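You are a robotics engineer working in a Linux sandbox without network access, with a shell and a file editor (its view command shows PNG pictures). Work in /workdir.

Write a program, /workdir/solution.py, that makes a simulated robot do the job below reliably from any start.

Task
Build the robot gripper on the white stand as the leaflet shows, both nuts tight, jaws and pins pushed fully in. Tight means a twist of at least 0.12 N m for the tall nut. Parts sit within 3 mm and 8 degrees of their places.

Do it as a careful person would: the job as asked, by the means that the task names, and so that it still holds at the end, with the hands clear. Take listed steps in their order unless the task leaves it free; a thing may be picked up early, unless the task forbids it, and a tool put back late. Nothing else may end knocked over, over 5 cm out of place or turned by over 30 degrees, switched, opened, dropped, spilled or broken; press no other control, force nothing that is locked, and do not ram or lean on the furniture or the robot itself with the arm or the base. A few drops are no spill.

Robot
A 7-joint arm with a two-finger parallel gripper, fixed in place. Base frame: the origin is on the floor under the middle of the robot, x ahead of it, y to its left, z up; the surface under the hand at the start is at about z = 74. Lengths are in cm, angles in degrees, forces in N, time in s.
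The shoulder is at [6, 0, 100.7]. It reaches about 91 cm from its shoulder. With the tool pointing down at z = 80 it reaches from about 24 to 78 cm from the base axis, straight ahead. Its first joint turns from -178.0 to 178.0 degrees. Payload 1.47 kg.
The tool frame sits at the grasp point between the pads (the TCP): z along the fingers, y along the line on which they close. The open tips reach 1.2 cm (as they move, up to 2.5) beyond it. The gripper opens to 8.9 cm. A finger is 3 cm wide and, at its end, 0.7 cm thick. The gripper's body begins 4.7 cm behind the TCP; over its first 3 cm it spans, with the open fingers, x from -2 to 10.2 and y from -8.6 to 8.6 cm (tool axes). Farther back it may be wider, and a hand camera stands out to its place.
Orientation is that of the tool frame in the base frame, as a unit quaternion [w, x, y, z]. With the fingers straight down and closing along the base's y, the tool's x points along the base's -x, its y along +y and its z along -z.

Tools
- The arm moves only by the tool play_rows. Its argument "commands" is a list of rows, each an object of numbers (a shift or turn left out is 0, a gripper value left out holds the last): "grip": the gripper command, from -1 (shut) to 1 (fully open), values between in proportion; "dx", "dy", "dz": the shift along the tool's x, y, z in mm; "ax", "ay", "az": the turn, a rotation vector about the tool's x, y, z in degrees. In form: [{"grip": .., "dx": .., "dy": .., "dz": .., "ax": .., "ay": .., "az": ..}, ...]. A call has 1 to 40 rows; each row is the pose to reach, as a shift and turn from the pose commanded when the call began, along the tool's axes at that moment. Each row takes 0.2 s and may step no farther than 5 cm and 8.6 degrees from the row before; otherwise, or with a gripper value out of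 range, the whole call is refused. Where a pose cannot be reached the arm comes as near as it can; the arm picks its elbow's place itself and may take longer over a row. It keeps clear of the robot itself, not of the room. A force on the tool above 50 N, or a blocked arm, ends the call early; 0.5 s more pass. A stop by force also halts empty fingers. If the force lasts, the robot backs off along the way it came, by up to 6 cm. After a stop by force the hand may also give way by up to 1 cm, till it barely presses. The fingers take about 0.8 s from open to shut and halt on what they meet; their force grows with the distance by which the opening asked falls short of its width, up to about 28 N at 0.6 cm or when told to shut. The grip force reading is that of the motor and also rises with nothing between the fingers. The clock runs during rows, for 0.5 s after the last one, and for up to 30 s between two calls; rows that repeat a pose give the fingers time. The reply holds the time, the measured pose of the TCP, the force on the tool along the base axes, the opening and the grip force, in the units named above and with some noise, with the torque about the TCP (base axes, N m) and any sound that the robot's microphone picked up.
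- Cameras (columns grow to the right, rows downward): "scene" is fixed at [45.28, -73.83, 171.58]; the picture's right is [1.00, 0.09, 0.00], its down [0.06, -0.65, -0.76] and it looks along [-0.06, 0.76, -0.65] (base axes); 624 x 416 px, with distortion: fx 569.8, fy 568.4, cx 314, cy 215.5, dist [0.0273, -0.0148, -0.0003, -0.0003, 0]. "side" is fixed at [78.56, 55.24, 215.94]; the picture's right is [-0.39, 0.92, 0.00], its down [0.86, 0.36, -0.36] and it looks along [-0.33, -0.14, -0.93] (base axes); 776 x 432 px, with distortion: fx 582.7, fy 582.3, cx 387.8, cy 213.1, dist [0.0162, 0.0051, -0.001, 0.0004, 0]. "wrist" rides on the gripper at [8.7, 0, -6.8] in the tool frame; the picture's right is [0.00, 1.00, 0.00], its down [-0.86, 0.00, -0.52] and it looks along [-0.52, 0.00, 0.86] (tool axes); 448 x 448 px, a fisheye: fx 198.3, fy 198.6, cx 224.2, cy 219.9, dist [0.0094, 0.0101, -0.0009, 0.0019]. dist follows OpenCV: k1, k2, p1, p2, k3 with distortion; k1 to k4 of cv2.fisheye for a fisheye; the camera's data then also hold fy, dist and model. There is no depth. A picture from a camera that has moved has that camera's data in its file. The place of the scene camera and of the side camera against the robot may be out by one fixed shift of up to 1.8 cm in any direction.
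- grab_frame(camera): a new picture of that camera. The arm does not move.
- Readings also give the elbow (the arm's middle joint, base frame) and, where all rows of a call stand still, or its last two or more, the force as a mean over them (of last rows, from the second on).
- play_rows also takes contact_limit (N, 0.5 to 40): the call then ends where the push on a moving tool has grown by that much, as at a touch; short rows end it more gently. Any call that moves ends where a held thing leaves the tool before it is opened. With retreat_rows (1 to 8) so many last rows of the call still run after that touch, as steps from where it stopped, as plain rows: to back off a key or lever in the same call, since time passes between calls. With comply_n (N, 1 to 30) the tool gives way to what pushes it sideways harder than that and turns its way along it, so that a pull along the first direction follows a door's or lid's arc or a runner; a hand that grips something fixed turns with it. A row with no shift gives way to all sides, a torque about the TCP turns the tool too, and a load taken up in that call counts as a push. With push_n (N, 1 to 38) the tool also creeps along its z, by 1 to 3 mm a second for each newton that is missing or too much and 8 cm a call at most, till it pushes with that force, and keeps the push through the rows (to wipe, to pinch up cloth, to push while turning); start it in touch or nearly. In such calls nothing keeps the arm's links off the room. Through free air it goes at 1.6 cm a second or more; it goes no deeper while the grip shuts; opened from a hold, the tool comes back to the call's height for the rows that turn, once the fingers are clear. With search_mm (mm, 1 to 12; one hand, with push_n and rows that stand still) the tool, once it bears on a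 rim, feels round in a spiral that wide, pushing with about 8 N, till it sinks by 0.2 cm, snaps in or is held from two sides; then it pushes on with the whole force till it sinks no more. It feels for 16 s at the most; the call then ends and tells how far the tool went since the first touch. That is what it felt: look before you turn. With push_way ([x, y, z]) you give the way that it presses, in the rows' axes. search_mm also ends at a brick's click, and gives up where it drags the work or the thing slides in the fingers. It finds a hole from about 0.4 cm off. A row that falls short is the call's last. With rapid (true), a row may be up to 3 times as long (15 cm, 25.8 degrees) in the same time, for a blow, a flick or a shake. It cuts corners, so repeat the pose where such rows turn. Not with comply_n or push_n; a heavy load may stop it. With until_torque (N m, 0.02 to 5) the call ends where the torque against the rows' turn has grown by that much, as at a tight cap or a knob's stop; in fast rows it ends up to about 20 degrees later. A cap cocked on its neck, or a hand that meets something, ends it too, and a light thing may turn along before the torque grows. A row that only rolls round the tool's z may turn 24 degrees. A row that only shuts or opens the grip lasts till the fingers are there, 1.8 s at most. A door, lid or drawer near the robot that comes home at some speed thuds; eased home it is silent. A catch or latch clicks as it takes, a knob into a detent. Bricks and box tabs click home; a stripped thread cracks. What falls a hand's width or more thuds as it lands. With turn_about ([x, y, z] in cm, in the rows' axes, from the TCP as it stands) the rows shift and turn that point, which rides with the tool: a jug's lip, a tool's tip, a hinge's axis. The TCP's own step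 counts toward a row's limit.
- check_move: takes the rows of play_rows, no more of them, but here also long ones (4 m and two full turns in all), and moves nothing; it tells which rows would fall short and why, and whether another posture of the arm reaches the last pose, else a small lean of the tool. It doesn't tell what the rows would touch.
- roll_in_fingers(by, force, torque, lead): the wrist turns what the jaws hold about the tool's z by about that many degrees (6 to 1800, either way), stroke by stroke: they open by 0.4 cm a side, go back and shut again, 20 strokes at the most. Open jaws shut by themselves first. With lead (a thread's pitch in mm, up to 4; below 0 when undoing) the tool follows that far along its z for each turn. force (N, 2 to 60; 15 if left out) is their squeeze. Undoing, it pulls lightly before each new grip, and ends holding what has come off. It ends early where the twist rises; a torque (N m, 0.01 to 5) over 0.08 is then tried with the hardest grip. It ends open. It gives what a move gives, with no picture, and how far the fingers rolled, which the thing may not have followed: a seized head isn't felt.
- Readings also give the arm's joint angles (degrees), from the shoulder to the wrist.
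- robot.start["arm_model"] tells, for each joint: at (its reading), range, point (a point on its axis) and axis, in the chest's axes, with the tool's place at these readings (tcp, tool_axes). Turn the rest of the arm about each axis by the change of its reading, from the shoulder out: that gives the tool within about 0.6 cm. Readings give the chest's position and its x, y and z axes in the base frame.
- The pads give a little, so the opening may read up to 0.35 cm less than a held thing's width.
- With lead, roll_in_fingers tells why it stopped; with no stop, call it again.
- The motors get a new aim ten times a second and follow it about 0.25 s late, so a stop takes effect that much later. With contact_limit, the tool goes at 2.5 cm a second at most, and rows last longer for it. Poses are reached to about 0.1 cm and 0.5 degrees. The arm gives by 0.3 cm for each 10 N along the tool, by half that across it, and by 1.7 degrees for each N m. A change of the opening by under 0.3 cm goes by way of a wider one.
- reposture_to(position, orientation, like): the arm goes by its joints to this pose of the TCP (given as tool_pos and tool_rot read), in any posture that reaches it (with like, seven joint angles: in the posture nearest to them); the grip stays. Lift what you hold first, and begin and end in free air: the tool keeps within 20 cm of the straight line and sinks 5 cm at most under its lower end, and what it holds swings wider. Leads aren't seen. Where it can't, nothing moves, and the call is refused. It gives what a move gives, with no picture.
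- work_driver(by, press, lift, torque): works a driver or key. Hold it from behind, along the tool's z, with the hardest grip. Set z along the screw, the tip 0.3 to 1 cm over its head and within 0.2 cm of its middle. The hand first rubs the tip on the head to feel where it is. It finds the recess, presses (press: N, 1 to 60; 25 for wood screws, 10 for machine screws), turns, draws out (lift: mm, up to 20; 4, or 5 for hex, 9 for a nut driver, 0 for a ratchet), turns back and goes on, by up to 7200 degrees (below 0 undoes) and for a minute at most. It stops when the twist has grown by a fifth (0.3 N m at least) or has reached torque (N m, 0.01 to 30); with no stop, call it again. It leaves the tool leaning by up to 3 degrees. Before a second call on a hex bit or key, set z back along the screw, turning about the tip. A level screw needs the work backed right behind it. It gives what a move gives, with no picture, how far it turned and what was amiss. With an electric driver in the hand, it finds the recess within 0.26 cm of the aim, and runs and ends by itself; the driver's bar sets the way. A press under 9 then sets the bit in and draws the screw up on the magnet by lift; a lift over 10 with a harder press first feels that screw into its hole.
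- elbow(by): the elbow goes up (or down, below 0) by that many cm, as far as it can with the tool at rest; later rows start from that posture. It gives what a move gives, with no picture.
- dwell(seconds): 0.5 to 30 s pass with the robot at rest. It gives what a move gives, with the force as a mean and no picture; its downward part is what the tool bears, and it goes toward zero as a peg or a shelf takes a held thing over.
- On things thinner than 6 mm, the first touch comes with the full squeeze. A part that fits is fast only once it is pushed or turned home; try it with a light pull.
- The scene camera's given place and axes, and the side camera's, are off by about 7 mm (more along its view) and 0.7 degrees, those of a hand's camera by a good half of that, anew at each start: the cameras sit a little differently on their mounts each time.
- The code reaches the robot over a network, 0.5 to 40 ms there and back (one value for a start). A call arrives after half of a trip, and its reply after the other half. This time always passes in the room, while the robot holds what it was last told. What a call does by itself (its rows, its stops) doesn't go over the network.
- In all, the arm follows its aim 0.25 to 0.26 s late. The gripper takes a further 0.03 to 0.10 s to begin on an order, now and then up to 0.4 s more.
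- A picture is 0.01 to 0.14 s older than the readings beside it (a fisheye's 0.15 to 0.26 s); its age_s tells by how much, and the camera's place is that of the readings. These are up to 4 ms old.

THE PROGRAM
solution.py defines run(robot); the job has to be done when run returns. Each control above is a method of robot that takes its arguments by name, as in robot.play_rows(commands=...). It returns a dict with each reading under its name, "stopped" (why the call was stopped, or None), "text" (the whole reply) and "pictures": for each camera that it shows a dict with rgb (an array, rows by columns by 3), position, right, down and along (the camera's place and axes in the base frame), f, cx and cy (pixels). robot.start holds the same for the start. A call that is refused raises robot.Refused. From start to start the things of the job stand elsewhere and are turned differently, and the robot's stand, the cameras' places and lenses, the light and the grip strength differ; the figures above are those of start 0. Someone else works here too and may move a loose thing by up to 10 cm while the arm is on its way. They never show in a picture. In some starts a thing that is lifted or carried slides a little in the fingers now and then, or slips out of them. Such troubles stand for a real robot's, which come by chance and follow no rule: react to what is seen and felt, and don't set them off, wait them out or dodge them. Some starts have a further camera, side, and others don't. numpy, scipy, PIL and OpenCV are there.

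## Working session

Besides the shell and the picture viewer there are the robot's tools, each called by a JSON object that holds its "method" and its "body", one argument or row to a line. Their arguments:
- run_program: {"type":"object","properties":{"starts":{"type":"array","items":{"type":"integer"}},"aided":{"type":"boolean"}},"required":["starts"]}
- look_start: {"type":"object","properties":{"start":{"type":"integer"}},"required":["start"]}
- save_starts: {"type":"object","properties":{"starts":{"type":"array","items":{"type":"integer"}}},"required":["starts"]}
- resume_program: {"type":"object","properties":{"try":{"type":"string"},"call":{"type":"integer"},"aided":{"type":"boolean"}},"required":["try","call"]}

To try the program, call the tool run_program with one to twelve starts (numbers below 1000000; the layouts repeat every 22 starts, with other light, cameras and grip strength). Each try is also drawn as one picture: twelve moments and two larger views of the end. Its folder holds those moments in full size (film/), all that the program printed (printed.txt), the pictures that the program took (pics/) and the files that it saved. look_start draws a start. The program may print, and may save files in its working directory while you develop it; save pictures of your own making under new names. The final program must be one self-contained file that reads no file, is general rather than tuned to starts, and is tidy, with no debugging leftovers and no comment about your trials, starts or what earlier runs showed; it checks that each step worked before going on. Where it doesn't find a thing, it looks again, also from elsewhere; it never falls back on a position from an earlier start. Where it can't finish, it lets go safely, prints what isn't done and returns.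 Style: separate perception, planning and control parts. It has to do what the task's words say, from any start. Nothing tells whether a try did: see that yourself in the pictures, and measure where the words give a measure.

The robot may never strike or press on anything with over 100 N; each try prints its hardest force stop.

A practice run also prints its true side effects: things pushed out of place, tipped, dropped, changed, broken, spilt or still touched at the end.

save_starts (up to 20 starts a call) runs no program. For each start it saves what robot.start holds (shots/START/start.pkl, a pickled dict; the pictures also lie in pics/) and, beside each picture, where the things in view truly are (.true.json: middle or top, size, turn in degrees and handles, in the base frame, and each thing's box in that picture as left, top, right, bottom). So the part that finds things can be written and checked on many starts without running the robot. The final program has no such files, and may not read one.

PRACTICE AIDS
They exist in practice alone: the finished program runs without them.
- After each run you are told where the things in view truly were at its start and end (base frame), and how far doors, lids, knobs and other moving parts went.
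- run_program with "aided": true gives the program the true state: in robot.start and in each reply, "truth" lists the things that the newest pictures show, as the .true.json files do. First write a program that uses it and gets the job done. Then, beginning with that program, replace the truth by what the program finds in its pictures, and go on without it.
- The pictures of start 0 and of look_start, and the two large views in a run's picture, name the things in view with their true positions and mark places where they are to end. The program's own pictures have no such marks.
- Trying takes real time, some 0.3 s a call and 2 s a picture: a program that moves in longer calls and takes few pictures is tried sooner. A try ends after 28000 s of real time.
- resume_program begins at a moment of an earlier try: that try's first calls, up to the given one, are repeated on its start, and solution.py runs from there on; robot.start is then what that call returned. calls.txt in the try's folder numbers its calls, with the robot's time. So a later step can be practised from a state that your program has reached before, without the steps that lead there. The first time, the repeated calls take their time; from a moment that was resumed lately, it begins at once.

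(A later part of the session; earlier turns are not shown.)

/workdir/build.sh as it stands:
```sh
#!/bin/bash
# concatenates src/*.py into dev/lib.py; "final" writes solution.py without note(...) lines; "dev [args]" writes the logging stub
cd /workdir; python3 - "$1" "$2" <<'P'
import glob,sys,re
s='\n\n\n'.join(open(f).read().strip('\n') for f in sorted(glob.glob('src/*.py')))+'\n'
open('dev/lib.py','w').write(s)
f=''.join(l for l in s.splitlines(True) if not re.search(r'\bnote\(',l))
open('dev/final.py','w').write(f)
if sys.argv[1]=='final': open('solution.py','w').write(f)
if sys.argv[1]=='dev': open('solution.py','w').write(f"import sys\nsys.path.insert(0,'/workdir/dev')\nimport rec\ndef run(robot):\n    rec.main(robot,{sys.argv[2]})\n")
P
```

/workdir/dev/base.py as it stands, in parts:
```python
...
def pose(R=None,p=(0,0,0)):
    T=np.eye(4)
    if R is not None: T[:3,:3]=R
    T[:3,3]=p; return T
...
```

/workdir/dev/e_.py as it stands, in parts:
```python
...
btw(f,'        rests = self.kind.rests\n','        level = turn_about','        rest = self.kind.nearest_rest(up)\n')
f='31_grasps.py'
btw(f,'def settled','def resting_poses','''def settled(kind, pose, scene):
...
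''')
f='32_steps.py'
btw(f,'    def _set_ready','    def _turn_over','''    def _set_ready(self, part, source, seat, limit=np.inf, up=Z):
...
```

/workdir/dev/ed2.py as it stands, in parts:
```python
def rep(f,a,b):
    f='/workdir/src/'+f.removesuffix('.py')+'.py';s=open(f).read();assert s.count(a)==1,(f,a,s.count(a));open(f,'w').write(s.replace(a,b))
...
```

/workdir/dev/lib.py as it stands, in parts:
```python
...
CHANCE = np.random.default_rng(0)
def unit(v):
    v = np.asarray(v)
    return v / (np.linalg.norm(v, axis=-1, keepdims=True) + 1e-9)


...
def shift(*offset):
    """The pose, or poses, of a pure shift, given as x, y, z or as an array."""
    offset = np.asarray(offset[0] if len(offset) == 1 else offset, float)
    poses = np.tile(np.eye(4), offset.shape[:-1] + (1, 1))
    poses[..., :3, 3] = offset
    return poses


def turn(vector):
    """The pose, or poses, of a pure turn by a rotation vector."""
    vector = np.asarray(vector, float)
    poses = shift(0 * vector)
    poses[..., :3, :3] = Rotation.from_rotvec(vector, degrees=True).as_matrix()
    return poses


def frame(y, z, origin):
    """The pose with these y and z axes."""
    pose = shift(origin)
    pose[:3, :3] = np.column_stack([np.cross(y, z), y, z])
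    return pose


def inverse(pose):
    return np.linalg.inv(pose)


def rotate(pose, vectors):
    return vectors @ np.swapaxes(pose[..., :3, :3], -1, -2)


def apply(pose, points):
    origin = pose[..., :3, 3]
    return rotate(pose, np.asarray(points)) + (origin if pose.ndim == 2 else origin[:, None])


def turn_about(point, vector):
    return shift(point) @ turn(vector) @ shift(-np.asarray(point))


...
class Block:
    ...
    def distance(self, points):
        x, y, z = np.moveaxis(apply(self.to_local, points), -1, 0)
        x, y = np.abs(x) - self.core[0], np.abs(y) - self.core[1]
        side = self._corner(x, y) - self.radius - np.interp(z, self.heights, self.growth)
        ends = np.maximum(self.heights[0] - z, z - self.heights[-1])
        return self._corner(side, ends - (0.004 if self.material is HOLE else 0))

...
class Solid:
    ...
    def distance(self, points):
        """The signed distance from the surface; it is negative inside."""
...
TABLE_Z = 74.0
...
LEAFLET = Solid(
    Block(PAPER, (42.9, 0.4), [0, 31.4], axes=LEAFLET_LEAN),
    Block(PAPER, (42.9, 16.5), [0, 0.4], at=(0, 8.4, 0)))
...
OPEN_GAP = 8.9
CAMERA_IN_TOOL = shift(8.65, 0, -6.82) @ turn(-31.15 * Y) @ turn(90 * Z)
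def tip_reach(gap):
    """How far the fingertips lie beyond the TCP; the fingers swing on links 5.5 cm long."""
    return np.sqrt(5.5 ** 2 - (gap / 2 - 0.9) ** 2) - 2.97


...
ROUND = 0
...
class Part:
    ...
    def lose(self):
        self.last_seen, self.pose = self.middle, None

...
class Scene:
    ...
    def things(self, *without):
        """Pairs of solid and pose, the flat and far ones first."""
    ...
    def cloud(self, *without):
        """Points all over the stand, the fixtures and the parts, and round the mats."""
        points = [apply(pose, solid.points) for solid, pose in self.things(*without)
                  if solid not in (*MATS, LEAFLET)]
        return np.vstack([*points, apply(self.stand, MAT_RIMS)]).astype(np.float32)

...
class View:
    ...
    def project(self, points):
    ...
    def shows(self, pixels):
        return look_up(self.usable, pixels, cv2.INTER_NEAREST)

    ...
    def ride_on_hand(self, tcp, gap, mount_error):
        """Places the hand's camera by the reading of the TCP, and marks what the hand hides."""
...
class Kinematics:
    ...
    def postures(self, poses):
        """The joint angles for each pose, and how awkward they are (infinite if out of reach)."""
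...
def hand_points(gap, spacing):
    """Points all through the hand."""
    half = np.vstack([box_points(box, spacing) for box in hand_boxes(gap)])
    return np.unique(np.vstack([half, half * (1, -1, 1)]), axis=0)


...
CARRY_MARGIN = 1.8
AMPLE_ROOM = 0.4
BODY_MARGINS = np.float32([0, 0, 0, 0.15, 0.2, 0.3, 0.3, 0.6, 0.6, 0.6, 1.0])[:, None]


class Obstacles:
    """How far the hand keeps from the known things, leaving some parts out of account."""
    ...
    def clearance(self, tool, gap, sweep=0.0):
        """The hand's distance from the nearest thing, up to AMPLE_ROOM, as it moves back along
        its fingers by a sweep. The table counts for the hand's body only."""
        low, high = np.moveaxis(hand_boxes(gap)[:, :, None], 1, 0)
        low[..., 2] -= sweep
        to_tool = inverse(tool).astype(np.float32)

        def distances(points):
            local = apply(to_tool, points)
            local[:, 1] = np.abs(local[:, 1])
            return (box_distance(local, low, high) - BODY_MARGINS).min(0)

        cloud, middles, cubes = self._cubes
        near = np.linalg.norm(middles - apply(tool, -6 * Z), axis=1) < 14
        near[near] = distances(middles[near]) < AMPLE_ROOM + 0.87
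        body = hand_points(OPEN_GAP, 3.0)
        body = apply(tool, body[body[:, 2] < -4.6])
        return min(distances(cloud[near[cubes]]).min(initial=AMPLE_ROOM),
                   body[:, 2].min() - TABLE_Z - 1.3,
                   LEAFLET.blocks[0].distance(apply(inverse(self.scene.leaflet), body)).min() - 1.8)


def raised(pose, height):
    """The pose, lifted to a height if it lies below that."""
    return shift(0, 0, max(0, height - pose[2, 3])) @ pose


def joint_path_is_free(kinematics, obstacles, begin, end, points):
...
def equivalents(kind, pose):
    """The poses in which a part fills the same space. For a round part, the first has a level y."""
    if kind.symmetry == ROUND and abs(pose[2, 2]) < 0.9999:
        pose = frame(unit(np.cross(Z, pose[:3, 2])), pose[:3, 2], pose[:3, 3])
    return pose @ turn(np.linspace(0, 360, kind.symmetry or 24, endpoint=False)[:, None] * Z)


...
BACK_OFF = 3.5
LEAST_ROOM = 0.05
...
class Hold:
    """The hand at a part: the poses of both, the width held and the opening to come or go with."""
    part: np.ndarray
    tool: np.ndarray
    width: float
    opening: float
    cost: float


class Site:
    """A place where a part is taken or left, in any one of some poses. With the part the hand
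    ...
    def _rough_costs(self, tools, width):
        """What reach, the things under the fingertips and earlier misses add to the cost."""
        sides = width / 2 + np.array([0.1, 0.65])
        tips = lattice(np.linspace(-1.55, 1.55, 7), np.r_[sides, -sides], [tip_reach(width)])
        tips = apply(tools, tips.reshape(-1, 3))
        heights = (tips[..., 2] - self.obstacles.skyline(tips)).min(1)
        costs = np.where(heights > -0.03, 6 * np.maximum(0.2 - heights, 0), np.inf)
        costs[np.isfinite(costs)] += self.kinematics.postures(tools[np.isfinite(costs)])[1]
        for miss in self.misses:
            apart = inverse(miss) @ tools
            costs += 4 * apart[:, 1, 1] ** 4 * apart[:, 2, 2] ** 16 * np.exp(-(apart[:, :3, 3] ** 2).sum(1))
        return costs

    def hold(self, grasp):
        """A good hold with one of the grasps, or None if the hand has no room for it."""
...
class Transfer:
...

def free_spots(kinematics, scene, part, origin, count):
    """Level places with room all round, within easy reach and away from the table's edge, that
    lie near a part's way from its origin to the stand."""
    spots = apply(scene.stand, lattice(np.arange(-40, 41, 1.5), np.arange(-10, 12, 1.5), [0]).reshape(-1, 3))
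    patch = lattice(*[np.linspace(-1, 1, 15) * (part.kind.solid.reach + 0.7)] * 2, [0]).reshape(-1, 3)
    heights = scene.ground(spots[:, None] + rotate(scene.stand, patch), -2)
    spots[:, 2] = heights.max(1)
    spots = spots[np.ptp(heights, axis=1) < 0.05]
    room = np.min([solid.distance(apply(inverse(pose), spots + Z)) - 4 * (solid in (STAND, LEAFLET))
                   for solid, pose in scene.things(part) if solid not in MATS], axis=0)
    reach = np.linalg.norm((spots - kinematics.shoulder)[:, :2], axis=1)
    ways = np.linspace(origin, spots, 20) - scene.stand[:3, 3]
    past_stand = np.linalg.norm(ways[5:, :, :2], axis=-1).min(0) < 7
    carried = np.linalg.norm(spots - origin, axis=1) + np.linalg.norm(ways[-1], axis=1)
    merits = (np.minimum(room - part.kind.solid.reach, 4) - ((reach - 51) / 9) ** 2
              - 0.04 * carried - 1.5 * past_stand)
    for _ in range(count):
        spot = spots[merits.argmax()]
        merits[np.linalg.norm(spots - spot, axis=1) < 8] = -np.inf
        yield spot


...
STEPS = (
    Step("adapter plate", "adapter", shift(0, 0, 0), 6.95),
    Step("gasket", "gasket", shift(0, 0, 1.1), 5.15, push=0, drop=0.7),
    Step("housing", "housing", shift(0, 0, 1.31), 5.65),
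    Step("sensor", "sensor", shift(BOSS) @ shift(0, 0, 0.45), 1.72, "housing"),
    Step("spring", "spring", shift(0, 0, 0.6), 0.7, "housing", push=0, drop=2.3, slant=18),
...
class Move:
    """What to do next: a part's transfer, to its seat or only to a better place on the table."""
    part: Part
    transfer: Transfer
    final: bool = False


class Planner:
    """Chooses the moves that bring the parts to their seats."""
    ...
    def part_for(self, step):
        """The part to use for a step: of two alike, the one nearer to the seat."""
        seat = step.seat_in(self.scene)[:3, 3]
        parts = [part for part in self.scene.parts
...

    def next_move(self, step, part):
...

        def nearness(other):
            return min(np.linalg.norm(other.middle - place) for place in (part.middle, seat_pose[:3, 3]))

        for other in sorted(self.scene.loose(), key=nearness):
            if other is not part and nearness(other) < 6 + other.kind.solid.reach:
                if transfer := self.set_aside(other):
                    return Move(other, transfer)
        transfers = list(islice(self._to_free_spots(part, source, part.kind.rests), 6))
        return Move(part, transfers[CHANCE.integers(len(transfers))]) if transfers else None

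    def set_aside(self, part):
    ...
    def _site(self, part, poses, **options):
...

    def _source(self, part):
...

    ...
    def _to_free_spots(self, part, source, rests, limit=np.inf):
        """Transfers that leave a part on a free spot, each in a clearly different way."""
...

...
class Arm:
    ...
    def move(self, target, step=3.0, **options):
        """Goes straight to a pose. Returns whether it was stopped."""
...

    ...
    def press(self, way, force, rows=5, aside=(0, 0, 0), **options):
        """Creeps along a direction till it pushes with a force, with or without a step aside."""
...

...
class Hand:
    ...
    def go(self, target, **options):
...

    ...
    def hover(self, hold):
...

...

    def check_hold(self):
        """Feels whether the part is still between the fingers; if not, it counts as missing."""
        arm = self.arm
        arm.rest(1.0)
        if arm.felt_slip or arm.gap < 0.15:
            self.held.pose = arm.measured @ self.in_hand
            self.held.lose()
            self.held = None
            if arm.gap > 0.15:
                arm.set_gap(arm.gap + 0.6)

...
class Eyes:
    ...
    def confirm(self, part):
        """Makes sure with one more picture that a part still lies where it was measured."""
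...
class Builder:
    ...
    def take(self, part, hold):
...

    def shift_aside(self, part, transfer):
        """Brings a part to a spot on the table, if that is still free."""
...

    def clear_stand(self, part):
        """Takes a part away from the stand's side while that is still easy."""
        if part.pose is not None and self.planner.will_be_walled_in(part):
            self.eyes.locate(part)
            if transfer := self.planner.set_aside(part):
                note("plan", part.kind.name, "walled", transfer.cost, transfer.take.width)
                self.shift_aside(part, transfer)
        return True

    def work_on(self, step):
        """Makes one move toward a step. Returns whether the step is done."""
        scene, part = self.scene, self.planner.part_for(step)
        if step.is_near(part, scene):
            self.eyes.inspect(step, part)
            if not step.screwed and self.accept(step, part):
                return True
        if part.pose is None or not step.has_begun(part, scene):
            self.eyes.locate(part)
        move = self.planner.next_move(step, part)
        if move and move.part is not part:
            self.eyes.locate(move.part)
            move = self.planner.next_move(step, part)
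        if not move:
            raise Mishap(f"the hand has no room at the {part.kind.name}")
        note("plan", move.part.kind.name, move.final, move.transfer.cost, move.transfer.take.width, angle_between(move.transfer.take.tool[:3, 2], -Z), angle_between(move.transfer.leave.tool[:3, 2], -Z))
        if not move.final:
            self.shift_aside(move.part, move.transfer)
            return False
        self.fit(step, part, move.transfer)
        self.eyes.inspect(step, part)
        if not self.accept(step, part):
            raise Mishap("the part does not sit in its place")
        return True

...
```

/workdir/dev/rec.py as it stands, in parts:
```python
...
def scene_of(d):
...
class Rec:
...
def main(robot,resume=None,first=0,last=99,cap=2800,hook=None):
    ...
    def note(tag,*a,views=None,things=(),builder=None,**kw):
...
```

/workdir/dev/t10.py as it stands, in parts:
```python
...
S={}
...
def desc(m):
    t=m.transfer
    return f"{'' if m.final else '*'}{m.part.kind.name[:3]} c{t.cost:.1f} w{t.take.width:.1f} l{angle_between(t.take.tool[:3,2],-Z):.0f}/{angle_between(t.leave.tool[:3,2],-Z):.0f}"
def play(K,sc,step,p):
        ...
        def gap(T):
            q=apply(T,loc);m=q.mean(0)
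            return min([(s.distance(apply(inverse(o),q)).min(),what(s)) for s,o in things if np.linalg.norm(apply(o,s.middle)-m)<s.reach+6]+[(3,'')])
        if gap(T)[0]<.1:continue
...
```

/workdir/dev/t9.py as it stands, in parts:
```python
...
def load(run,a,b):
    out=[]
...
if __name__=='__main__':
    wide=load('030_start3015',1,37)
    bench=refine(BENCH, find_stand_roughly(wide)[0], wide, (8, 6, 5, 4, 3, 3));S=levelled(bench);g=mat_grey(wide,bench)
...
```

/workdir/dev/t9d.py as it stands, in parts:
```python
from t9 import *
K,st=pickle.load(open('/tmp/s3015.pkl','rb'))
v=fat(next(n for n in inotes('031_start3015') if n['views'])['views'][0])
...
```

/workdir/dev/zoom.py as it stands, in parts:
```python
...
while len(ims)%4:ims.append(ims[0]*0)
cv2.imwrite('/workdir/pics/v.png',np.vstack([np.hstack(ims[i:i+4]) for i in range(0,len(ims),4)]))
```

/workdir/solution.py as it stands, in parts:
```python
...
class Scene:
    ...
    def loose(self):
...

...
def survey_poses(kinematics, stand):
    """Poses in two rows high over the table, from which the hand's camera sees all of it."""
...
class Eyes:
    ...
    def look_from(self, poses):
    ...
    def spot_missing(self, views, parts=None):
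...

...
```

```bash
cd /workdir/dev; cat > t10b.py <<'E'
from t10 import *
for r,i,T,w in pickle.load(open(f'/tmp/cases_{sys.argv[1]}.pkl','rb')):
    K,st=S[r][i];sc=scene_of(st);P=Planner(K,sc);step=STEPS[i];p=P.part_for(step);p.pose=T
    def first(src):
        b=src.grasp_costs+src.costs.min(1)
        for k,gi in enumerate(np.argsort(b)):
            if np.isinf(b[gi]):return f'none/{k}'
            if src.hold(gi):return k
    a=first(P._source(p))
    ys=np.vstack([equivalents(p.kind,turn_about(p.middle,y*Z)@T) for y in(-12,12)])
    b=first(P._site(p,ys))
    print(w,step.kind,r[-2:],apply(inverse(sc.stand),p.middle).round(1),(inverse(sc.stand)@T)[:3,2].round(1),'all:',a,'yaw:',b,flush=True)
E
(python3 t10b.py 1 > /tmp/b1.txt 2>&1 & python3 t10b.py 2 > /tmp/b2.txt 2>&1; wait); cat /tmp/b1.txt /tmp/b2.txt; sed -n 1,28p ../src/11_shapes.py; grep -n "^PIN\|^NUT" -A3 ../src/11_shapes.py; cat ../src/40_arm.py
```

```text
mat pin 29 [-10.   -0.9  -2.3] [ 0.2 -1.   0. ] all: none/6 yaw: 4
stand nut 35 [ 4.7  3.  -1.4] [ 0.4 -0.9 -0. ] all: none/10 yaw: none/18
stand pin 40 [ 6.8  1.7 -2.3] [ 0.2  1.  -0. ] all: none/6 yaw: none/16
stand pin 28 [ 0.7  6.2 -2.3] [-1.   0.2  0. ] all: none/3 yaw: none/15
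stand pin 31 [ 5.   2.9 -1.5] [ 0.2  1.  -0. ] all: none/36 yaw: none/70
mat pin 41 [-10.   -0.6  -2.3] [ 0.2 -1.   0. ] all: none/6 yaw: 7
stand nut 32 [ 4.1 -3.5 -1.4] [-0.4 -0.9  0. ] all: none/18 yaw: 8
leaflet sensor 41 [-6.7 18.8 -2.3] [-1.  0. -0.] all: none/625 yaw: 339
stand pin 24 [-0.5 -6.2 -2.3] [ 1.  -0.2 -0. ] all: none/3 yaw: none/18
mat pin 32 [-10.   -7.3  -2.3] [ 0.2 -1.   0. ] all: none/6 yaw: 0
leaflet pin 24 [ 3.  14.3 -2.3] [-0.  1. -0.] all: none/230 yaw: none/308
stand pin 38 [-1.7  6.2 -2.3] [ 1.   0.2 -0. ] all: none/4 yaw: none/14
mat pin 26 [-10.    7.7  -2.3] [ 0.2  1.  -0. ] all: none/2 yaw: 2
stand pin 25 [-5.1  1.1 -1.5] [-0.1  1.  -0. ] all: none/0 yaw: none/16
mat pin 27 [ 9.9 -4.7 -2.3] [-0.2  1.   0. ] all: none/6 yaw: 2
mat pin 34 [-25.7 -10.7  -2.3] [ 1.  -0.2 -0. ] all: none/6 yaw: 0
mat pin 42 [ 9.9  8.8 -2.3] [-0.2  1.  -0. ] all: none/22 yaw: 8
stand pin 25 [ 0.4 -6.2 -2.3] [ 1.  -0.2 -0. ] all: none/3 yaw: none/22
stand nut 30 [-4.7  2.7 -1.4] [ 0.3  1.  -0. ] all: none/4 yaw: none/18
leaflet pin 40 [ 8.5 20.6 -2.3] [ 0.9 -0.4  0. ] all: none/426 yaw: 214
mat pin 43 [-10.   -3.4  -2.3] [ 0.2 -1.   0. ] all: none/6 yaw: 6
stand pin 34 [ 4.3  6.3 -2.3] [ 1.   0.2 -0. ] all: none/12 yaw: none/26
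stand nut 34 [-3.3  7.1 -2.2] [ 0.6 -0.8  0. ] all: none/84 yaw: 18
mat pin 35 [32.6 11.1 -2.3] [-1.   0.2  0. ] all: none/6 yaw: 0
stand pin 41 [ 2.1  6.2 -2.3] [1.  0.2 0. ] all: none/3 yaw: none/6
mat pin 28 [ 9.9 -1.1 -2.3] [-0.2  1.  -0. ] all: none/4 yaw: 0
mat pin 24 [ 9.9  8.3 -2.3] [-0.2 -1.   0. ] all: none/6 yaw: 4
leaflet finger 36 [-2.2 21.5 -1.9] [ 1.   0.3 -0. ] all: 526 yaw: 580
leaflet jaw 43 [ 2.7 17.8 -1.3] [-0.9  0.4  0. ] all: 2280 yaw: 2080
leaflet finger 29 [ 0.4 18.6 -1.9] [0.9 0.4 0. ] all: 550 yaw: 621
leaflet finger 23 [-9.5 17.3 -1.9] [ 0.9 -0.5  0. ] all: 798 yaw: 285
leaflet pad 32 [-5.7 17.2 -2. ] [ 0.7  0.7 -0. ] all: 501 yaw: 209
leaflet finger 40 [-1.1 22.2  0.2] [-0.  0.  1.] all: none/2233 yaw: 479
leaflet finger 43 [-0.1 17.6  0.2] [-0.  0.  1.] all: 1196 yaw: 226
leaflet jaw 32 [23.5 21.1 -1.3] [ 0.7  0.7 -0. ] all: 932 yaw: 144
leaflet pad 41 [ 2.9 17.6 -2. ] [-1. -0. -0.] all: 690 yaw: 429
leaflet finger 24 [ 8.5 15.2  0.2] [0. 0. 1.] all: 512 yaw: 453
leaflet pad 28 [-13.3  19.5  -2. ] [ 0.  0. -1.] all: 286 yaw: 17
leaflet pad 32 [-3.7 17.7 -1.9] [1.  0.2 0. ] all: 461 yaw: 421
leaflet finger 33 [-2.5 21.1  0.2] [0. 0. 1.] all: 514 yaw: 449
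stand finger 39 [ 1.5  6.8 -2.1] [ 0.9 -0.1 -0.3] all: none/600 yaw: 179
leaflet jaw 42 [ 5.9 22.1 -1.3] [0.9 0.4 0. ] all: 1862 yaw: 2162
# The stand's frame has its origin on top of the round platform, x to the right and y to the back
# (the yellow mark is in front). A part's frame is that of its place there, at its foot.
TABLE_Z = 74.0
TABLE_IN_STAND = -3.0
STUDS = ((0, -3.0, 0), (0, 3.0, 0))
BOSS = (3.6, -2.73, 0)

TABLE_TOP = Block(TABLE, (120, 70), [-4, -3], at=(0, 14.5, 0))
TABLE_RIM = apply(TABLE_TOP.pose, TABLE_TOP.ring(TABLE_IN_STAND, 1.0)[0])
STAND = Solid(
    Block(METAL, (12.4, 11.2), [-3.0, -2.0]),
    rod(METAL, 9.3, [-2.2, -0.75, (-0.6, -0.15)]),
    rod(METAL, 8.9, [-1.0, 0]),
    *(rod(METAL, 0.57, [-0.2, 6.8, (6.95, -0.12)], at=at) for at in STUDS))
MATS = (Solid(Block(MAT, (28.9, 20.6), [-3.0, -2.2], at=(-25.05, 0.2, 0))),
        Solid(Block(MAT, (29.2, 25.1), [-3.0, -2.2], at=(25.17, -2.08, 0))))
MAT_RIMS = np.vstack([mat.rings[0][1][-1] for mat in MATS]) - 0.15 * Z
BENCH = Solid(*MATS[0].blocks, *MATS[1].blocks, STAND.blocks[0])
FIXTURES = (
    Solid(*(Block(MAT, (0.6, 6.6), [-2.2, -1.3], at=(x, 4.0, 0)) for x in (-25.7, -23.3))),
    Solid(Block(MAT, (2.0, 2.0), [-2.2, -0.9], at=(-28.0, -5.5, 0))),
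    Solid(*(Block(MAT, (2.0, 0.6), [-2.2, -1.1], at=(x, -11.3, 0)) for x in (15.0, 21.0)),
          *(Block(MAT, (1.1, 0.6), [-2.2, -0.7], at=(x, -8.7, 0)) for x in (15.0, 21.0))),
    Solid(*(rod(MAT, 0.45, [-2.2, -1.4], at=(x, 5.5, 0)) for x in (29.0, 35.0))))
LEAFLET_LEAN = turn(-28.3 * X)
LEAFLET = Solid(
    Block(PAPER, (42.9, 0.4), [0, 31.4], axes=LEAFLET_LEAN),
    Block(PAPER, (42.9, 16.5), [0, 0.4], at=(0, 8.4, 0)))
60:NUT = Solid(
61-    rod(BRASS, 1.15, [0, 1.4]),
62-    rod(BRASS, 1.6, [1.2, 2.52, (2.6, -0.05)]),
63-    rod(HOLE, 0.62, [0, 2.6]))
--
76:PIN = Solid(
77-    rod(METAL, 0.45, [(0, -0.12), 0.15, 2.7]),
78-    rod(RED, 1.38, [2.5, 3.95, (4.1, -0.15)]))
79-PAD = Solid(
# ======================================================================================
# Control
# ======================================================================================

GAPS = (0.0, 0.82, 2.19, 4.48, 6.7, 8.9)
GRIP_COMMANDS = (-1.0, -0.8, -0.5, 0.0, 0.5, 1.0)
MOST_ROWS = 24
ROW_TURN = 7.0


class Mishap(Exception):
    """Something did not go as planned; the step can be tried again."""


def pose_in(reading):
    w, x, y, z = reading["tool_rot"]
    return shift(reading["tool_pos"]) @ turn(Rotation.from_quat([x, y, z, w]).as_rotvec(degrees=True))


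class Arm:
    """The robot's controls in terms of poses in the base frame."""

    def __init__(self, robot):
        self.robot, self.reading = robot, robot.start
        self.pose = pose_in(robot.start)       # as last commanded
        self.camera_error = np.eye(4)
        self.grey = None
        self.felt_slip = False

    @property
    def measured(self):
        return pose_in(self.reading)

    @property
    def joints(self):
        return np.array(self.reading["joint angles"])

    @property
    def gap(self):
        return self.reading["finger_gap"]

    def command(self, control, **arguments):
        """Calls one of the robot's controls. Returns why it was stopped, if it was."""
        self.reading = control(**arguments)
        if "left the tool" in (self.reading["stopped"] or ""):
            self.pose, self.felt_slip = self.measured, True
            raise Mishap("the part has slipped out of the fingers")
        return self.reading["stopped"]

    def play(self, poses, gap=None, **options):
        """Runs through poses in one call. Returns whether it was stopped on the way."""
        rows = []
        for pose in inverse(self.pose) @ poses:
            values = np.r_[10 * pose[:3, 3], rotation_vector(pose)].tolist()
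            rows.append(dict(zip(("dx", "dy", "dz", "ax", "ay", "az"), values)))
        if gap is not None:
            rows[0]["grip"] = float(np.interp(gap, GAPS, GRIP_COMMANDS))
        stopped = self.command(self.robot.play_rows, commands=rows, **options)
        way = np.vstack([self.pose[None], line(self.pose, poses[-1], 0.01, 0.1)])
        distances, angles = separation(self.measured, way)
        nearest = (distances + 0.05 * angles).argmin() if stopped else -1
        gave_way = ("push_n" in options or "now the measured" in (stopped or "")
                    or distances[nearest] > 0.4 or angles[nearest] > 3)
        self.pose = self.measured if gave_way else way[nearest]
        return bool(stopped)

    def follow(self, poses, **options):
        """Runs through any number of poses. Returns whether it was stopped."""
        return any(self.play(np.array(poses[first:first + MOST_ROWS]), **options)
                   for first in range(0, len(poses), MOST_ROWS))

    def move(self, target, step=3.0, **options):
        """Goes straight to a pose. Returns whether it was stopped."""
        return self.follow(line(self.pose, target, step, ROW_TURN), **options)

    def is_at(self, pose):
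        distance, angle = separation(self.measured, pose)
        return distance < 0.5 and angle < 3

    def set_gap(self, gap):
        self.play(self.pose[None], gap)

    def press(self, way, force, rows=5, aside=(0, 0, 0), **options):
        """Creeps along a direction till it pushes with a force, with or without a step aside."""
        self.play(np.array([shift(aside) @ self.pose] * rows), push_n=force,
                  push_way=(way @ self.pose[:3, :3]).tolist(), **options)

    def swing_to(self, target, joints):
        """Goes by the joints to a pose, with the elbow on top or, if the robot's own body is in
        the way of that, to either side. Returns whether the robot found a way."""
        x, y, z, w = Rotation.from_matrix(target[:3, :3]).as_quat()
        for aside in (0, 30, 55, 80, -30, -55):
            like = joints + aside * np.sign(joints[0]) * np.array([-1, 0, 1, 0, 0, 0, 0])
            try:
                stopped = self.command(self.robot.reposture_to, position=target[:3, 3].tolist(),
                                       orientation=[w, x, y, z], like=like.tolist())
            except self.robot.Refused:
                continue
            self.pose = self.measured if stopped else target
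            if stopped:
                raise Mishap(stopped)
            return True
        return False

    def roll(self, **options):
        """Turns what is between the fingers, stroke by stroke. Returns whether the twist rose."""
        stopped = self.command(self.robot.roll_in_fingers, **options)
        self.pose = self.measured
        return bool(stopped)

    def rest(self, seconds):
        self.command(self.robot.dwell, seconds=seconds)

    def picture(self):
        """A view from the hand's camera, once the arm has come to rest."""
        self.rest(0.5)
        view = View(self.robot.grab_frame(camera="wrist")["pictures"]["wrist"])
        view.ride_on_hand(self.reading["tool_pos"], self.gap, self.camera_error)
        view.grey = self.grey
        return view
```

```bash
cd /workdir; cp -r src /tmp/src_v3; cp -r src dev/src_v3; cat dev/ed2.py; sed -n 1,113p src/00_head.py
```

```text
def rep(f,a,b):
    f='/workdir/src/'+f.removesuffix('.py')+'.py';s=open(f).read();assert s.count(a)==1,(f,a,s.count(a));open(f,'w').write(s.replace(a,b))
def btw(f,a,b,c):
    f='/workdir/src/'+f.removesuffix('.py')+'.py';s=open(f).read();i=s.index(a);j=s.index(b,i) if b else len(s);open(f,'w').write(s[:i]+c+s[j:])
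"""Builds the robot gripper on the white stand, in the order that the leaflet shows.

The file has five sections: geometry, solid models, perception, planning and control.
Lengths are in cm, angles in degrees and forces in N. A pose is a 4 x 4 matrix.
"""
from dataclasses import dataclass, field, replace
from functools import cache, cached_property, lru_cache, partial
from itertools import islice, product

import cv2
import numpy as np
from scipy.spatial.transform import Rotation

cv2.setNumThreads(1)


# ======================================================================================
# Geometry
# ======================================================================================

X, Y, Z = np.eye(3)
CHANCE = np.random.default_rng(0)


def unit(v):
    v = np.asarray(v)
    return v / (np.linalg.norm(v, axis=-1, keepdims=True) + 1e-9)


def dot(a, b):
    return np.einsum("...i,...i->...", a, b)


def shift(*offset):
    """The pose, or poses, of a pure shift, given as x, y, z or as an array."""
    offset = np.asarray(offset[0] if len(offset) == 1 else offset, float)
    poses = np.tile(np.eye(4), offset.shape[:-1] + (1, 1))
    poses[..., :3, 3] = offset
    return poses


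def turn(vector):
    """The pose, or poses, of a pure turn by a rotation vector."""
    vector = np.asarray(vector, float)
    poses = shift(0 * vector)
    poses[..., :3, :3] = Rotation.from_rotvec(vector, degrees=True).as_matrix()
    return poses


def frame(y, z, origin):
    """The pose with these y and z axes."""
    pose = shift(origin)
    pose[:3, :3] = np.column_stack([np.cross(y, z), y, z])
    return pose


def inverse(pose):
    return np.linalg.inv(pose)


def rotate(pose, vectors):
    return vectors @ np.swapaxes(pose[..., :3, :3], -1, -2)


def apply(pose, points):
    origin = pose[..., :3, 3]
    return rotate(pose, np.asarray(points)) + (origin if pose.ndim == 2 else origin[:, None])


def turn_about(point, vector):
    return shift(point) @ turn(vector) @ shift(-np.asarray(point))


def rotation_vector(pose):
    return Rotation.from_matrix(pose[..., :3, :3]).as_rotvec(degrees=True)


def angle_between(a, b):
    return np.degrees(np.arccos(np.clip(dot(unit(a), unit(b)), -1, 1)))


def swing(a, b):
    """The rotation vector of the shortest turn from direction a to direction b."""
    axis = np.cross(a, b)
    if np.linalg.norm(axis) < 1e-6:
        axis = np.cross(a, X if abs(a[0]) < 0.9 else Y)
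    return unit(axis) * angle_between(a, b)


def separation(a, b):
    """The distance and the angle between two poses."""
    return (np.linalg.norm(a[..., :3, 3] - b[..., :3, 3], axis=-1),
            np.linalg.norm(rotation_vector(inverse(a) @ b), axis=-1))


def line(a, b, step, angle):
    """Poses on the straight way from a (left out) to b, at most a step and an angle apart."""
    distance, turned = separation(a, b)
    count = max(1, int(np.ceil(max(distance / step, turned / angle))))
    share = np.arange(1, count + 1)[:, None] / count
    return (shift(share * (b[:3, 3] - a[:3, 3])) @ a
            @ turn(share * rotation_vector(inverse(a) @ b)))


def lattice(*axes):
    return np.stack(np.meshgrid(*axes, indexing="ij"), -1)


def sphere_points(count):
    z = 1 - (2 * np.arange(count) + 1) / count
    around = np.arange(count) * np.pi * (3 - np.sqrt(5))
    radius = np.sqrt(1 - z * z)
    return np.column_stack([radius * np.cos(around), radius * np.sin(around), z])
```

```bash
cd /workdir/dev; cat > t9e.py <<'E'
from t9 import *
K,st=pickle.load(open('/tmp/s3015.pkl','rb'))
L=st['leaflet']
vs=load('030_start3015',460,490)+load('030_start3015',755,800)
c=np.array([66.85,-1.5,74.8]);ims=[]
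for v in vs:
    v.ride_on_hand((v.given_pose@inverse(CAMERA_IN_TOOL))[:3,3],8.9,st['E'])
    d=np.linalg.norm(v.eye-c)
    if d>22 or not v.shows(v.project(c[None]))[0]:continue
    px=v.project(c);h=3.5*198/d;s=200/h
    M=np.array([[s,0,200-px[0]*s],[0,s,200-px[1]*s]])
    im=cv2.warpAffine(v.rgb[...,::-1].copy(),M,(400,400),flags=cv2.INTER_CUBIC)
    for y,z,col in((0,0,(0,0,255)),(-.5,0,(255,0,0)),(-1,0,(0,255,255))):
        for q in v.project(apply(L,np.array([[x,y,z] for x in np.arange(-3,10,.5)]))):cv2.circle(im,tuple(((q-px)*s+200).round().astype(int).tolist()),1,col,-1)
    cv2.putText(im,str(apply(inverse(L),v.eye).round(0)),(4,16),0,.5,(0,255,255),1);ims.append(im)
ims=ims[:9]
while len(ims)%3:ims.append(ims[0]*0)
cv2.imwrite('/workdir/pics/v.png',np.vstack([np.hstack(ims[i:i+3]) for i in range(0,len(ims),3)]))
E
python3 t9e.py
```

```text
(no output)
```

View /workdir/pics/v.png

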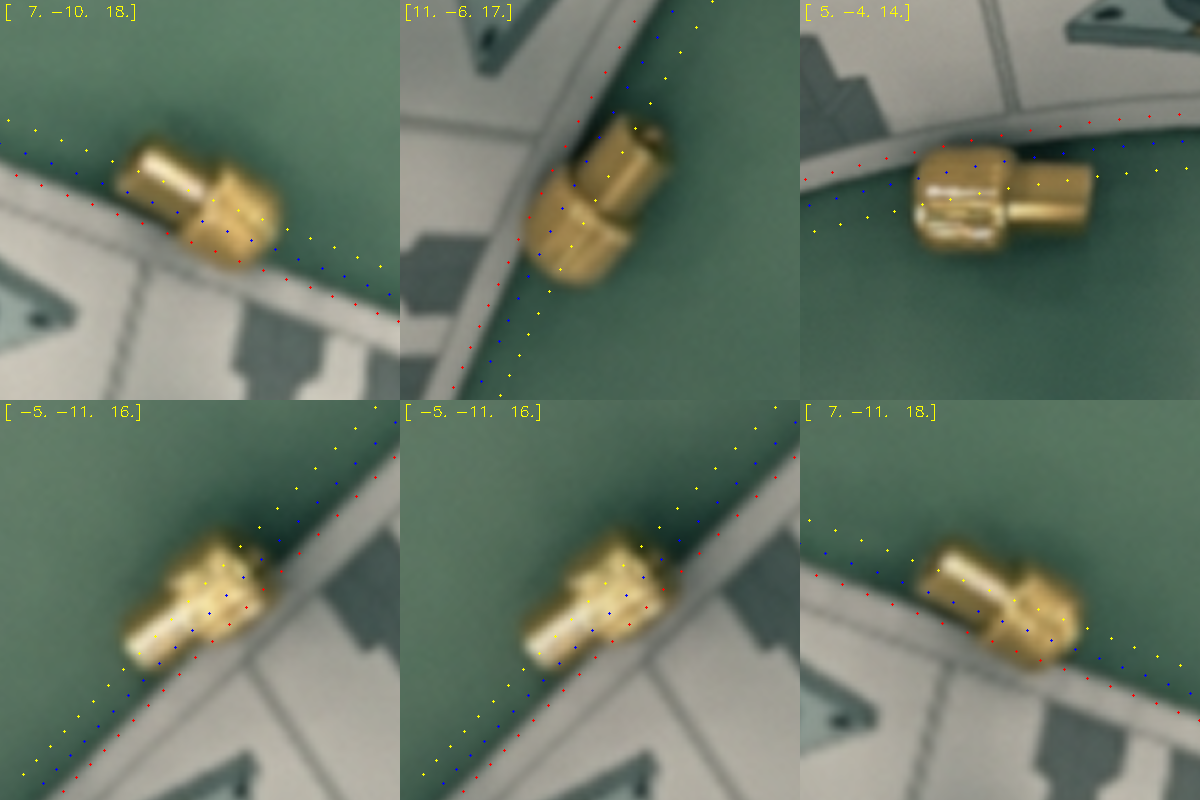

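```bash
cd /workdir/dev; cat > e30.py <<'E'
from ed2 import *
rep('30_kinematics','''        body = hand_points(OPEN_GAP, 3.0)
        body = apply(tool, body[body[:, 2] < -4.6])
        return min(distances(cloud[near[cubes]]).min(initial=AMPLE_ROOM),
                   body[:, 2].min() - TABLE_Z - 1.3,
                   LEAFLET.blocks[0].distance(apply(inverse(self.scene.leaflet), body)).min() - 1.8)
''','''        body = hand_points(OPEN_GAP, 3.0)
        body = apply(tool, body[body[:, 2] < PALM_Z])
        return min(distances(cloud[near[cubes]]).min(initial=AMPLE_ROOM),
                   body[:, 2].min() - TABLE_Z - 1.3,
                   self.leaflet_room(tool, hand_points(round(gap, 1), 3.0)))

    def leaflet_room(self, tools, points):
        """By how much these points of the tool's frame keep more than a safe distance from the
        leaflet, for one or more poses."""
        distances = LEAFLET.blocks[0].distance(apply(inverse(self.scene.leaflet) @ tools, points))
        return (distances - np.where(points[:, 2] < PALM_Z, 1.8, 0.4)).min(-1)
''')
rep('30_kinematics','''AMPLE_ROOM = 0.4
''','''AMPLE_ROOM = 0.4
PALM_Z = -4.6
''')
rep('31_grasps','''        """What reach, the things under the fingertips and earlier misses add to the cost."""
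''','''        """What the things under the fingertips, reach, the leaflet and earlier misses add to the cost."""
''')
rep('31_grasps','''        for miss in self.misses:
''','''        near = np.isfinite(costs) & (self.obstacles.leaflet_room(tools, np.zeros((1, 3))) < 5)
        rooms = self.obstacles.leaflet_room(tools[near], hand_points(round(width, 1), np.inf))
        costs[near] += np.where(rooms < LEAST_ROOM, np.inf, 0)
        for miss in self.misses:
''')
rep('31_grasps','''def free_spots(''','''ROLLED_WAY = 1.0


def plan_rolling(kinematics, scene, part):
    """The transfer in which the shut fingertips, resting on a round part that lies on its side,
    roll it a little toward where there is more room; or None."""
    obstacles, axis = Obstacles(scene, part), part.pose[:3, 2]
    points = apply(part.pose, part.kind.solid.points)
    top = points[points[:, 2] > points[:, 2].max() - 0.08].mean(0)
    hub = part.middle + (top - part.middle) @ axis * axis
    way = max((side * unit(np.cross(axis, Z)) for side in (1, -1)), key=lambda way: min(
        solid.distance(apply(inverse(pose), top + 2 * way)) for solid, pose in scene.things(part)))
    best, least = None, np.inf
    for lean, yaw, offset in product((0, 12, 22), range(0, 360, 30), (0, -0.9, 0.9)):
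        tilt = turn_about(hub, lean * np.cross(Z, way))
        begin = (tilt @ frame(way, -Z, top - ROLLED_WAY / 2 * way) @ turn(yaw * Z)
                 @ shift(offset, 0, -tip_reach(0)))
        end = shift(ROLLED_WAY * (way + rotate(tilt, way))) @ begin
        tools = np.array([begin, end, raised(begin @ shift(-BACK_OFF * Z), TABLE_Z + 20)])
        room = min(obstacles.clearance(tool, 0, BACK_OFF) for tool in tools[:2])
        cost = kinematics.postures(tools)[1].max() + lean / 15 + abs(offset) / 3
        if room >= LEAST_ROOM and cost + 0.12 / room < least:
            least = cost + 0.12 / room
            best = Transfer(Hold(part.pose, begin), Hold(shift(ROLLED_WAY * way) @ part.pose, end), least)
    return best


def free_spots(''')
rep('31_grasps','''    width: float
    opening: float
    cost: float


class Site''','''    width: float = 0.0
    opening: float = 0.0
    cost: float = 0.0


class Site''')
rep('32_steps','''    final: bool = False
''','''    final: bool = False
    rolled: bool = False      # whether the part is rolled along instead of carried
''')
rep('32_steps','''        transfers = list(islice(self._to_free_spots(part, source, part.kind.rests), 6))
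        return Move(part, transfers[CHANCE.integers(len(transfers))]) if transfers else None
''','''        if transfers := list(islice(self._to_free_spots(part, source, part.kind.rests), 6)):
            return Move(part, transfers[CHANCE.integers(len(transfers))])
        can_roll = part.kind.symmetry == ROUND and abs(part.pose[2, 2]) < 0.5
        if can_roll and (transfer := plan_rolling(self.kinematics, self.scene, part)):
            return Move(part, transfer, rolled=True)
        return None
''')
rep('41_hand','''    def check_hold(self):''','''    def roll_clear(self, part, transfer):
        """Sets the shut fingertips on a round part and rolls it along under a light push."""
        arm, begin, end = self.arm, transfer.take.tool, transfer.leave.tool
        if arm.move(begin @ shift(0.5 * Z), step=0.15, contact_limit=2):
            arm.press(begin[:3, 2], 4)
            note("onpart", (inverse(begin) @ arm.measured)[:3, 3], arm.reading["ft_force"])
            arm.move(end @ inverse(begin) @ arm.pose, step=0.12, push_n=4)
            note("rolled", (inverse(end) @ arm.measured)[:3, 3], arm.reading["ft_force"], arm.reading["stopped"])
        part.lose()
        self.go(arm.pose @ shift(-BACK_OFF * Z), step=0.3)

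    def check_hold(self):''')
rep('43_builder','''        if not move.final:
            self.shift_aside(move.part, move.transfer)
            return False
''','''        if not move.final:
            (self.roll_aside if move.rolled else self.shift_aside)(move.part, move.transfer)
            return False
''')
rep('43_builder','''    def clear_stand(self, part):''','''    def roll_aside(self, part, transfer):
        self.hand.hover(transfer.take)
        self.eyes.confirm(part)
        self.hand.roll_clear(part, transfer)

    def clear_stand(self, part):''')
E
python3 e30.py; cd ..; ./build.sh; cd dev; sed -i "s/{'' if m.final else '\*'}/{'' if m.final else 'ROLL' if m.rolled else '*'}/" t10.py t9d.py; sed -i "s/(s.distance(apply(inverse(o),q)).min(),what(s))/(s.distance(apply(inverse(o),q)).min()-.5*(s is LEAFLET),what(s))/" t10.py; python3 t9d.py | tail -9; (python3 t10.py 1 300 3,4,5,7,8,13,14 > /tmp/a1.txt 2>&1 & python3 t10.py 2 300 9,10,11,12,15,16 > /tmp/a2.txt 2>&1; wait); for f in /tmp/a1.txt /tmp/a2.txt; do awk '{print $2,$1}' $f | sort | uniq -c;grep "BAD\|ROLL" $f; done
```

```text
0.5336749609930791 [66.89 -1.54 74.8 ] [ 0.07  1.   -0.  ]
0 11 False
ROLLnut c1.9 w0.0 l12/12 0.28023862838745117
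0.5321323689132088 [66.9  -1.48 74.79] [0.09 0.98 0.17]
0 18 False
ROLLnut c1.9 w0.0 l12/12 0.2919130325317383
0.5085267259260117 [66.89 -1.53 74.8 ] [ 0.06  1.   -0.  ]
0 11 False
ROLLnut c1.9 w0.0 l12/12 0.2719917297363281
     26 fixture ok
     46 leaflet ok
      3 mat BAD
     57 mat ok
     51 part ok
      1 stand BAD
     65 stand ok
BAD mat pin 29 [1. 0. 0.] [-10.   1.] NONE 2s
ok  leaflet nut 32 [1. 0. 0.] [-3. 17.] ROLLnut c1.6 w0.0 l12/12 | *nut c3.2 w1.6 l15/0 | *nut c6.8 w1.6 l30/60 | nut c0.1 w1.6 l0/0 3s
ok  leaflet pin 31 [1. 0. 0.] [-8. 15.] ROLLpin c1.5 w0.0 l12/12 | *pin c3.5 w1.4 l15/0 | pin c2.2 w1.4 l0/15 2s
ok  stand nut 35 [1. 0. 0.] [4. 4.] ROLLnut c2.2 w0.0 l22/22 | *nut c4.5 w2.6 l15/0 | *nut c10.2 w1.6 l33/60 | nut c0.1 w1.6 l0/0 5s
ok  leaflet pin 32 [1. 0. 0.] [-20.  17.] ROLLpin c1.6 w0.0 l12/12 | *pin c5.9 w1.4 l21/15 | pin c2.4 w1.4 l0/15 2s
ok  leaflet pin 27 [1. 0. 0.] [ 2. 19.] *pad c0.0 w2.2 l0/0 | ROLLpin c1.8 w0.0 l12/12 | pin c4.0 w1.4 l15/0 1s
ok  leaflet pin 38 [1. 0. 0.] [ 6. 22.] ROLLpin c1.8 w0.0 l22/22 | pin c4.1 w1.4 l15/0 1s
ok  leaflet pin 27 [1. 0. 0.] [ 3. 19.] *pad c0.0 w2.2 l0/0 | ROLLpin c1.8 w0.0 l12/12 | pin c4.0 w1.4 l15/0 1s
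ok  stand pin 40 [1. 0. 0.] [ 6. -0.] ROLLpin c2.1 w0.0 l22/22 | *pin c5.5 w1.4 l21/15 | pin c2.9 w1.4 l0/0 5s
ok  leaflet pin 35 [1. 0. 0.] [-3. 20.] ROLLpin c1.8 w0.0 l12/12 | pin c4.0 w1.4 l15/0 1s
ok  leaflet nut 24 [1. 0. 0.] [-4. 14.] ROLLnut c1.7 w0.0 l12/12 | *nut c3.2 w1.6 l15/0 | *nut c7.8 w1.6 l60/30 | nut c0.1 w1.6 l0/0 3s
ok  leaflet pin 26 [1. 0. 0.] [15. 19.] ROLLpin c1.8 w0.0 l22/22 | pin c4.0 w1.4 l15/0 1s
ok  stand pin 28 [1. 0. 0.] [3. 6.] ROLLpin c2.3 w0.0 l12/12 | ROLLpin c1.7 w0.0 l12/12 | pin c3.9 w1.4 l15/0 6s
ok  stand pin 31 [1. 0. 0.] [5. 1.] ROLLpin c2.2 w0.0 l22/22 | pin c3.0 w1.4 l15/15 2s
BAD mat pin 41 [1. 0. 0.] [-10.   1.] NONE 2s
ok  stand nut 32 [1. 0. 0.] [ 5. -2.] ROLLnut c2.5 w0.0 l22/22 | *nut c4.4 w2.6 l15/0 | *nut c8.8 w1.6 l30/60 | nut c0.1 w1.6 l0/0 5s
ok  leaflet sensor 41 [1. 0. 0.] [-5. 18.] ROLLsen c1.8 w0.0 l12/12 | *sen c3.3 w1.5 l15/0 | *sen c8.2 w1.5 l60/30 | sen c0.7 w1.5 l0/0 4s
ok  stand pin 24 [1. 0. 0.] [-3. -6.] ROLLpin c3.4 w0.0 l12/12 | *pin c9.9 w4.1 l60/0 | pin c2.3 w1.4 l0/15 6s
ok  leaflet pin 41 [1. 0. 0.] [-9. 19.] ROLLpin c1.9 w0.0 l12/12 | pin c4.4 w1.4 l15/0 1s
ok  mat pin 32 [1. 0. 0.] [-10.  -5.] ROLLpin c0.3 w0.0 l0/0 | pin c3.5 w1.4 l0/0 1s
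ok  stand pin 38 [1. 0. 0.] [-4.  6.] ROLLpin c1.6 w0.0 l12/12 | *pin c5.9 w1.4 l21/15 | pin c3.3 w1.4 l0/30 5s
ok  mat pin 26 [1. 0. 0.] [-10.   6.] ROLLpin c0.3 w0.0 l0/0 | pin c3.6 w1.4 l0/0 1s
BAD stand pin 25 [1. 0. 0.] [-5. -1.] NONE 1s
BAD mat pin 27 [1. 0. 0.] [10. -7.] NONE 2s
ok  mat pin 34 [1. 0. 0.] [-28. -10.] ROLLpin c0.3 w0.0 l0/0 | pin c3.5 w1.4 l0/0 1s
ok  leaflet pin 43 [1. 0. 0.] [ 7. 18.] ROLLpin c1.7 w0.0 l12/12 | pin c4.1 w1.4 l15/0 1s
ok  leaflet pin 27 [1. 0. 0.] [ 2. 19.] *pad c0.0 w2.2 l0/0 | ROLLpin c1.8 w0.0 l12/12 | pin c4.0 w1.4 l15/0 1s
ok  mat pin 42 [1. 0. 0.] [10.  7.] ROLLpin c0.3 w0.0 l0/0 | pin c3.7 w1.4 l0/0 1s
ok  stand pin 25 [1. 0. 0.] [-2. -6.] ROLLpin c3.1 w0.0 l12/12 | *pin c5.8 w1.4 l21/15 | pin c2.6 w1.4 l0/15 5s
ok  stand nut 30 [1. 0. 0.] [-5.  1.] ROLLnut c1.7 w0.0 l12/12 | *nut c4.6 w2.6 l15/0 | *nut c7.9 w1.6 l30/60 | nut c0.1 w1.6 l0/0 4s
ok  leaflet nut 38 [1. 0. 0.] [ 6. 21.] ROLLnut c1.7 w0.0 l12/12 | *nut c9.5 w1.6 l33/60 | nut c0.1 w1.6 l0/0 1s
ok  leaflet pin 40 [1. 0. 0.] [ 6. 21.] ROLLpin c1.8 w0.0 l12/12 | pin c4.2 w1.4 l15/0 1s
ok  mat pin 43 [1. 0. 0.] [-10.  -1.] ROLLpin c1.1 w0.0 l0/0 | *pin c5.0 w1.4 l15/15 | pin c2.2 w1.4 l0/15 4s
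     27 fixture ok
      1 leaflet BAD
     30 leaflet ok
     23 mat ok
     12 part ok
      1 stand BAD
     29 stand ok
BAD leaflet pad 32 [-0. -1. -0.] [-5. 17.] NONE 2s
BAD stand finger 39 [-1.  -0.  -0.3] [-2.  7.] *pin c3.5 w1.4 l15/15 | NONE 7s
```

```bash
cd /workdir/dev; python3 - <<'E'
from ed2 import *
rep('31_grasps','product((0, 12, 22), range(0, 360, 30)','product((0, 12, 22, 30, -12, -22), range(0, 360, 30)')
rep('31_grasps','+ lean / 15 +','+ abs(lean) / 15 +')
E
cd ..; ./build.sh; cd dev; cat > t10c.py <<'E'
from t10 import *
for r,i,T,w in pickle.load(open(f'/tmp/cases_{sys.argv[1]}.pkl','rb')):
    K,st=S[r][i];sc=scene_of(st);P=Planner(K,sc);step=STEPS[i];p=P.part_for(step);p.pose=T
    print(w,step.kind,r[-2:],play(K,sc,step,p),flush=True)
E
python3 t10c.py 1; tail -8 ../runs/030_start3015/calls.txt
cat > probe3.py <<'E'
from rec import *
import rec
def hook(b):
    b.arm.pose=b.arm.measured
    for p in b.scene.loose():
        if p.kind.name in('nut','jaw','pin'):p.pose=None
    b.eyes.spot_missing(b.eyes.look_from(survey_poses(b.kinematics,b.scene.stand)))
def run(robot):rec.main(robot,resume='031',first=8,last=9,cap=1750,hook=hook)
E
printf "import sys\nsys.path.insert(0,'/workdir/dev')\nfrom probe3 import run\n" > ../solution.py
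```

```text
mat pin 29 (True, ['ROLLpin c1.1 w0.0 l12/12', '*pin c6.1 w4.1 l30/0', 'pin c2.4 w1.4 l0/0'])
mat pin 41 (True, ['ROLLpin c1.1 w0.0 l12/12', '*pin c6.4 w4.1 l15/0', 'pin c2.2 w1.4 l0/15'])
stand pin 25 (True, ['ROLLpin c2.7 w0.0 l30/30', 'pin c3.9 w1.4 l30/15'])
mat pin 27 (True, ['ROLLpin c1.1 w0.0 l12/12', '*pin c6.1 w4.1 l30/0', 'pin c2.2 w1.4 l0/15'])
724 1131.1 s dwell
725 1131.2 s grab_frame
726 1132.0 s play_rows
727 1135.1 s reposture_to
728 1136.0 s play_rows
729 1137.1 s dwell
730 1137.1 s grab_frame
731 1141.9 s reposture_to
```

{"method": "resume_program", "body": {
  "try": "030_start3015",
  "call": 731,
  "aided": true
}}

```text
start 3015: the program ran to its end; ended at 1639 s after 247 calls; force stops 0; side effects: none; picture: runs/032_start3015/film.png
truly, at the start (base frame, cm): adapter plate middle [50.0, 12.9, 75.5], turned -122.0 degrees; flat gasket middle [49.4, 27.6, 75.8], turned -95.0 degrees; gripper housing middle [33.5, 28.3, 76.0], turned 21.0 degrees; return spring middle [37.4, 14.0, 75.4], turned 61.0 degrees; gripper piston middle [30.9, 8.7, 75.7], turned -50.0 degrees; piston sensor middle [66.9, 35.9, 76.2], turned -94.0 degrees; jaw guide middle [43.1, -45.9, 75.0], turned -105.0 degrees; base jaw middle [59.4, -7.7, 76.0], turned 72.0 degrees; gripper finger middle [65.2, -31.9, 77.1], turned 1.0 degrees; locking pin middle [37.9, -20.7, 75.5], turned -150.0 degrees; finger pad middle [33.3, 3.4, 75.0], turned -76.0 degrees; base jaw middle [48.4, -28.2, 76.8], turned 73.0 degrees; gripper finger middle [53.2, -20.1, 77.9], turned 23.0 degrees; locking pin middle [61.9, 3.2, 74.7], turned 171.0 degrees; finger pad middle [61.7, -21.8, 75.0], turned 141.0 degrees; tall nut middle [55.0, 3.6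, 75.3], turned -34.0 degrees
truly, at the end (base frame, cm): adapter plate middle [47.0, 3.0, 77.5], turned -90.0 degrees; flat gasket middle [47.0, 2.9, 78.2], turned -90.0 degrees; gripper housing middle [47.0, 1.9, 80.1], turned -91.0 degrees; return spring middle [47.0, 2.8, 79.7], turned 14.0 degrees; gripper piston middle [47.0, 2.9, 82.2], turned -64.0 degrees; piston sensor middle [44.4, -0.6, 80.9], turned 151.0 degrees; jaw guide middle [47.0, 2.9, 82.9], turned 90.0 degrees; base jaw middle [59.4, -7.7, 76.0], turned 72.0 degrees; gripper finger middle [65.2, -31.9, 77.1], turned 1.0 degrees; locking pin middle [37.9, -20.7, 75.5], turned -150.0 degrees; finger pad middle [33.3, 3.4, 75.0], turned -76.0 degrees; base jaw middle [48.4, -28.2, 76.8], turned 73.0 degrees; gripper finger middle [53.2, -20.1, 77.9], turned 23.0 degrees; locking pin middle [64.1, 9.9, 74.7], turned 107.0 degrees; finger pad middle [61.7, -21.8, 75.0], turned 141.0 degrees; tall nut middle [50.0, 3.0, 83.9], turned -38.0 degrees
```

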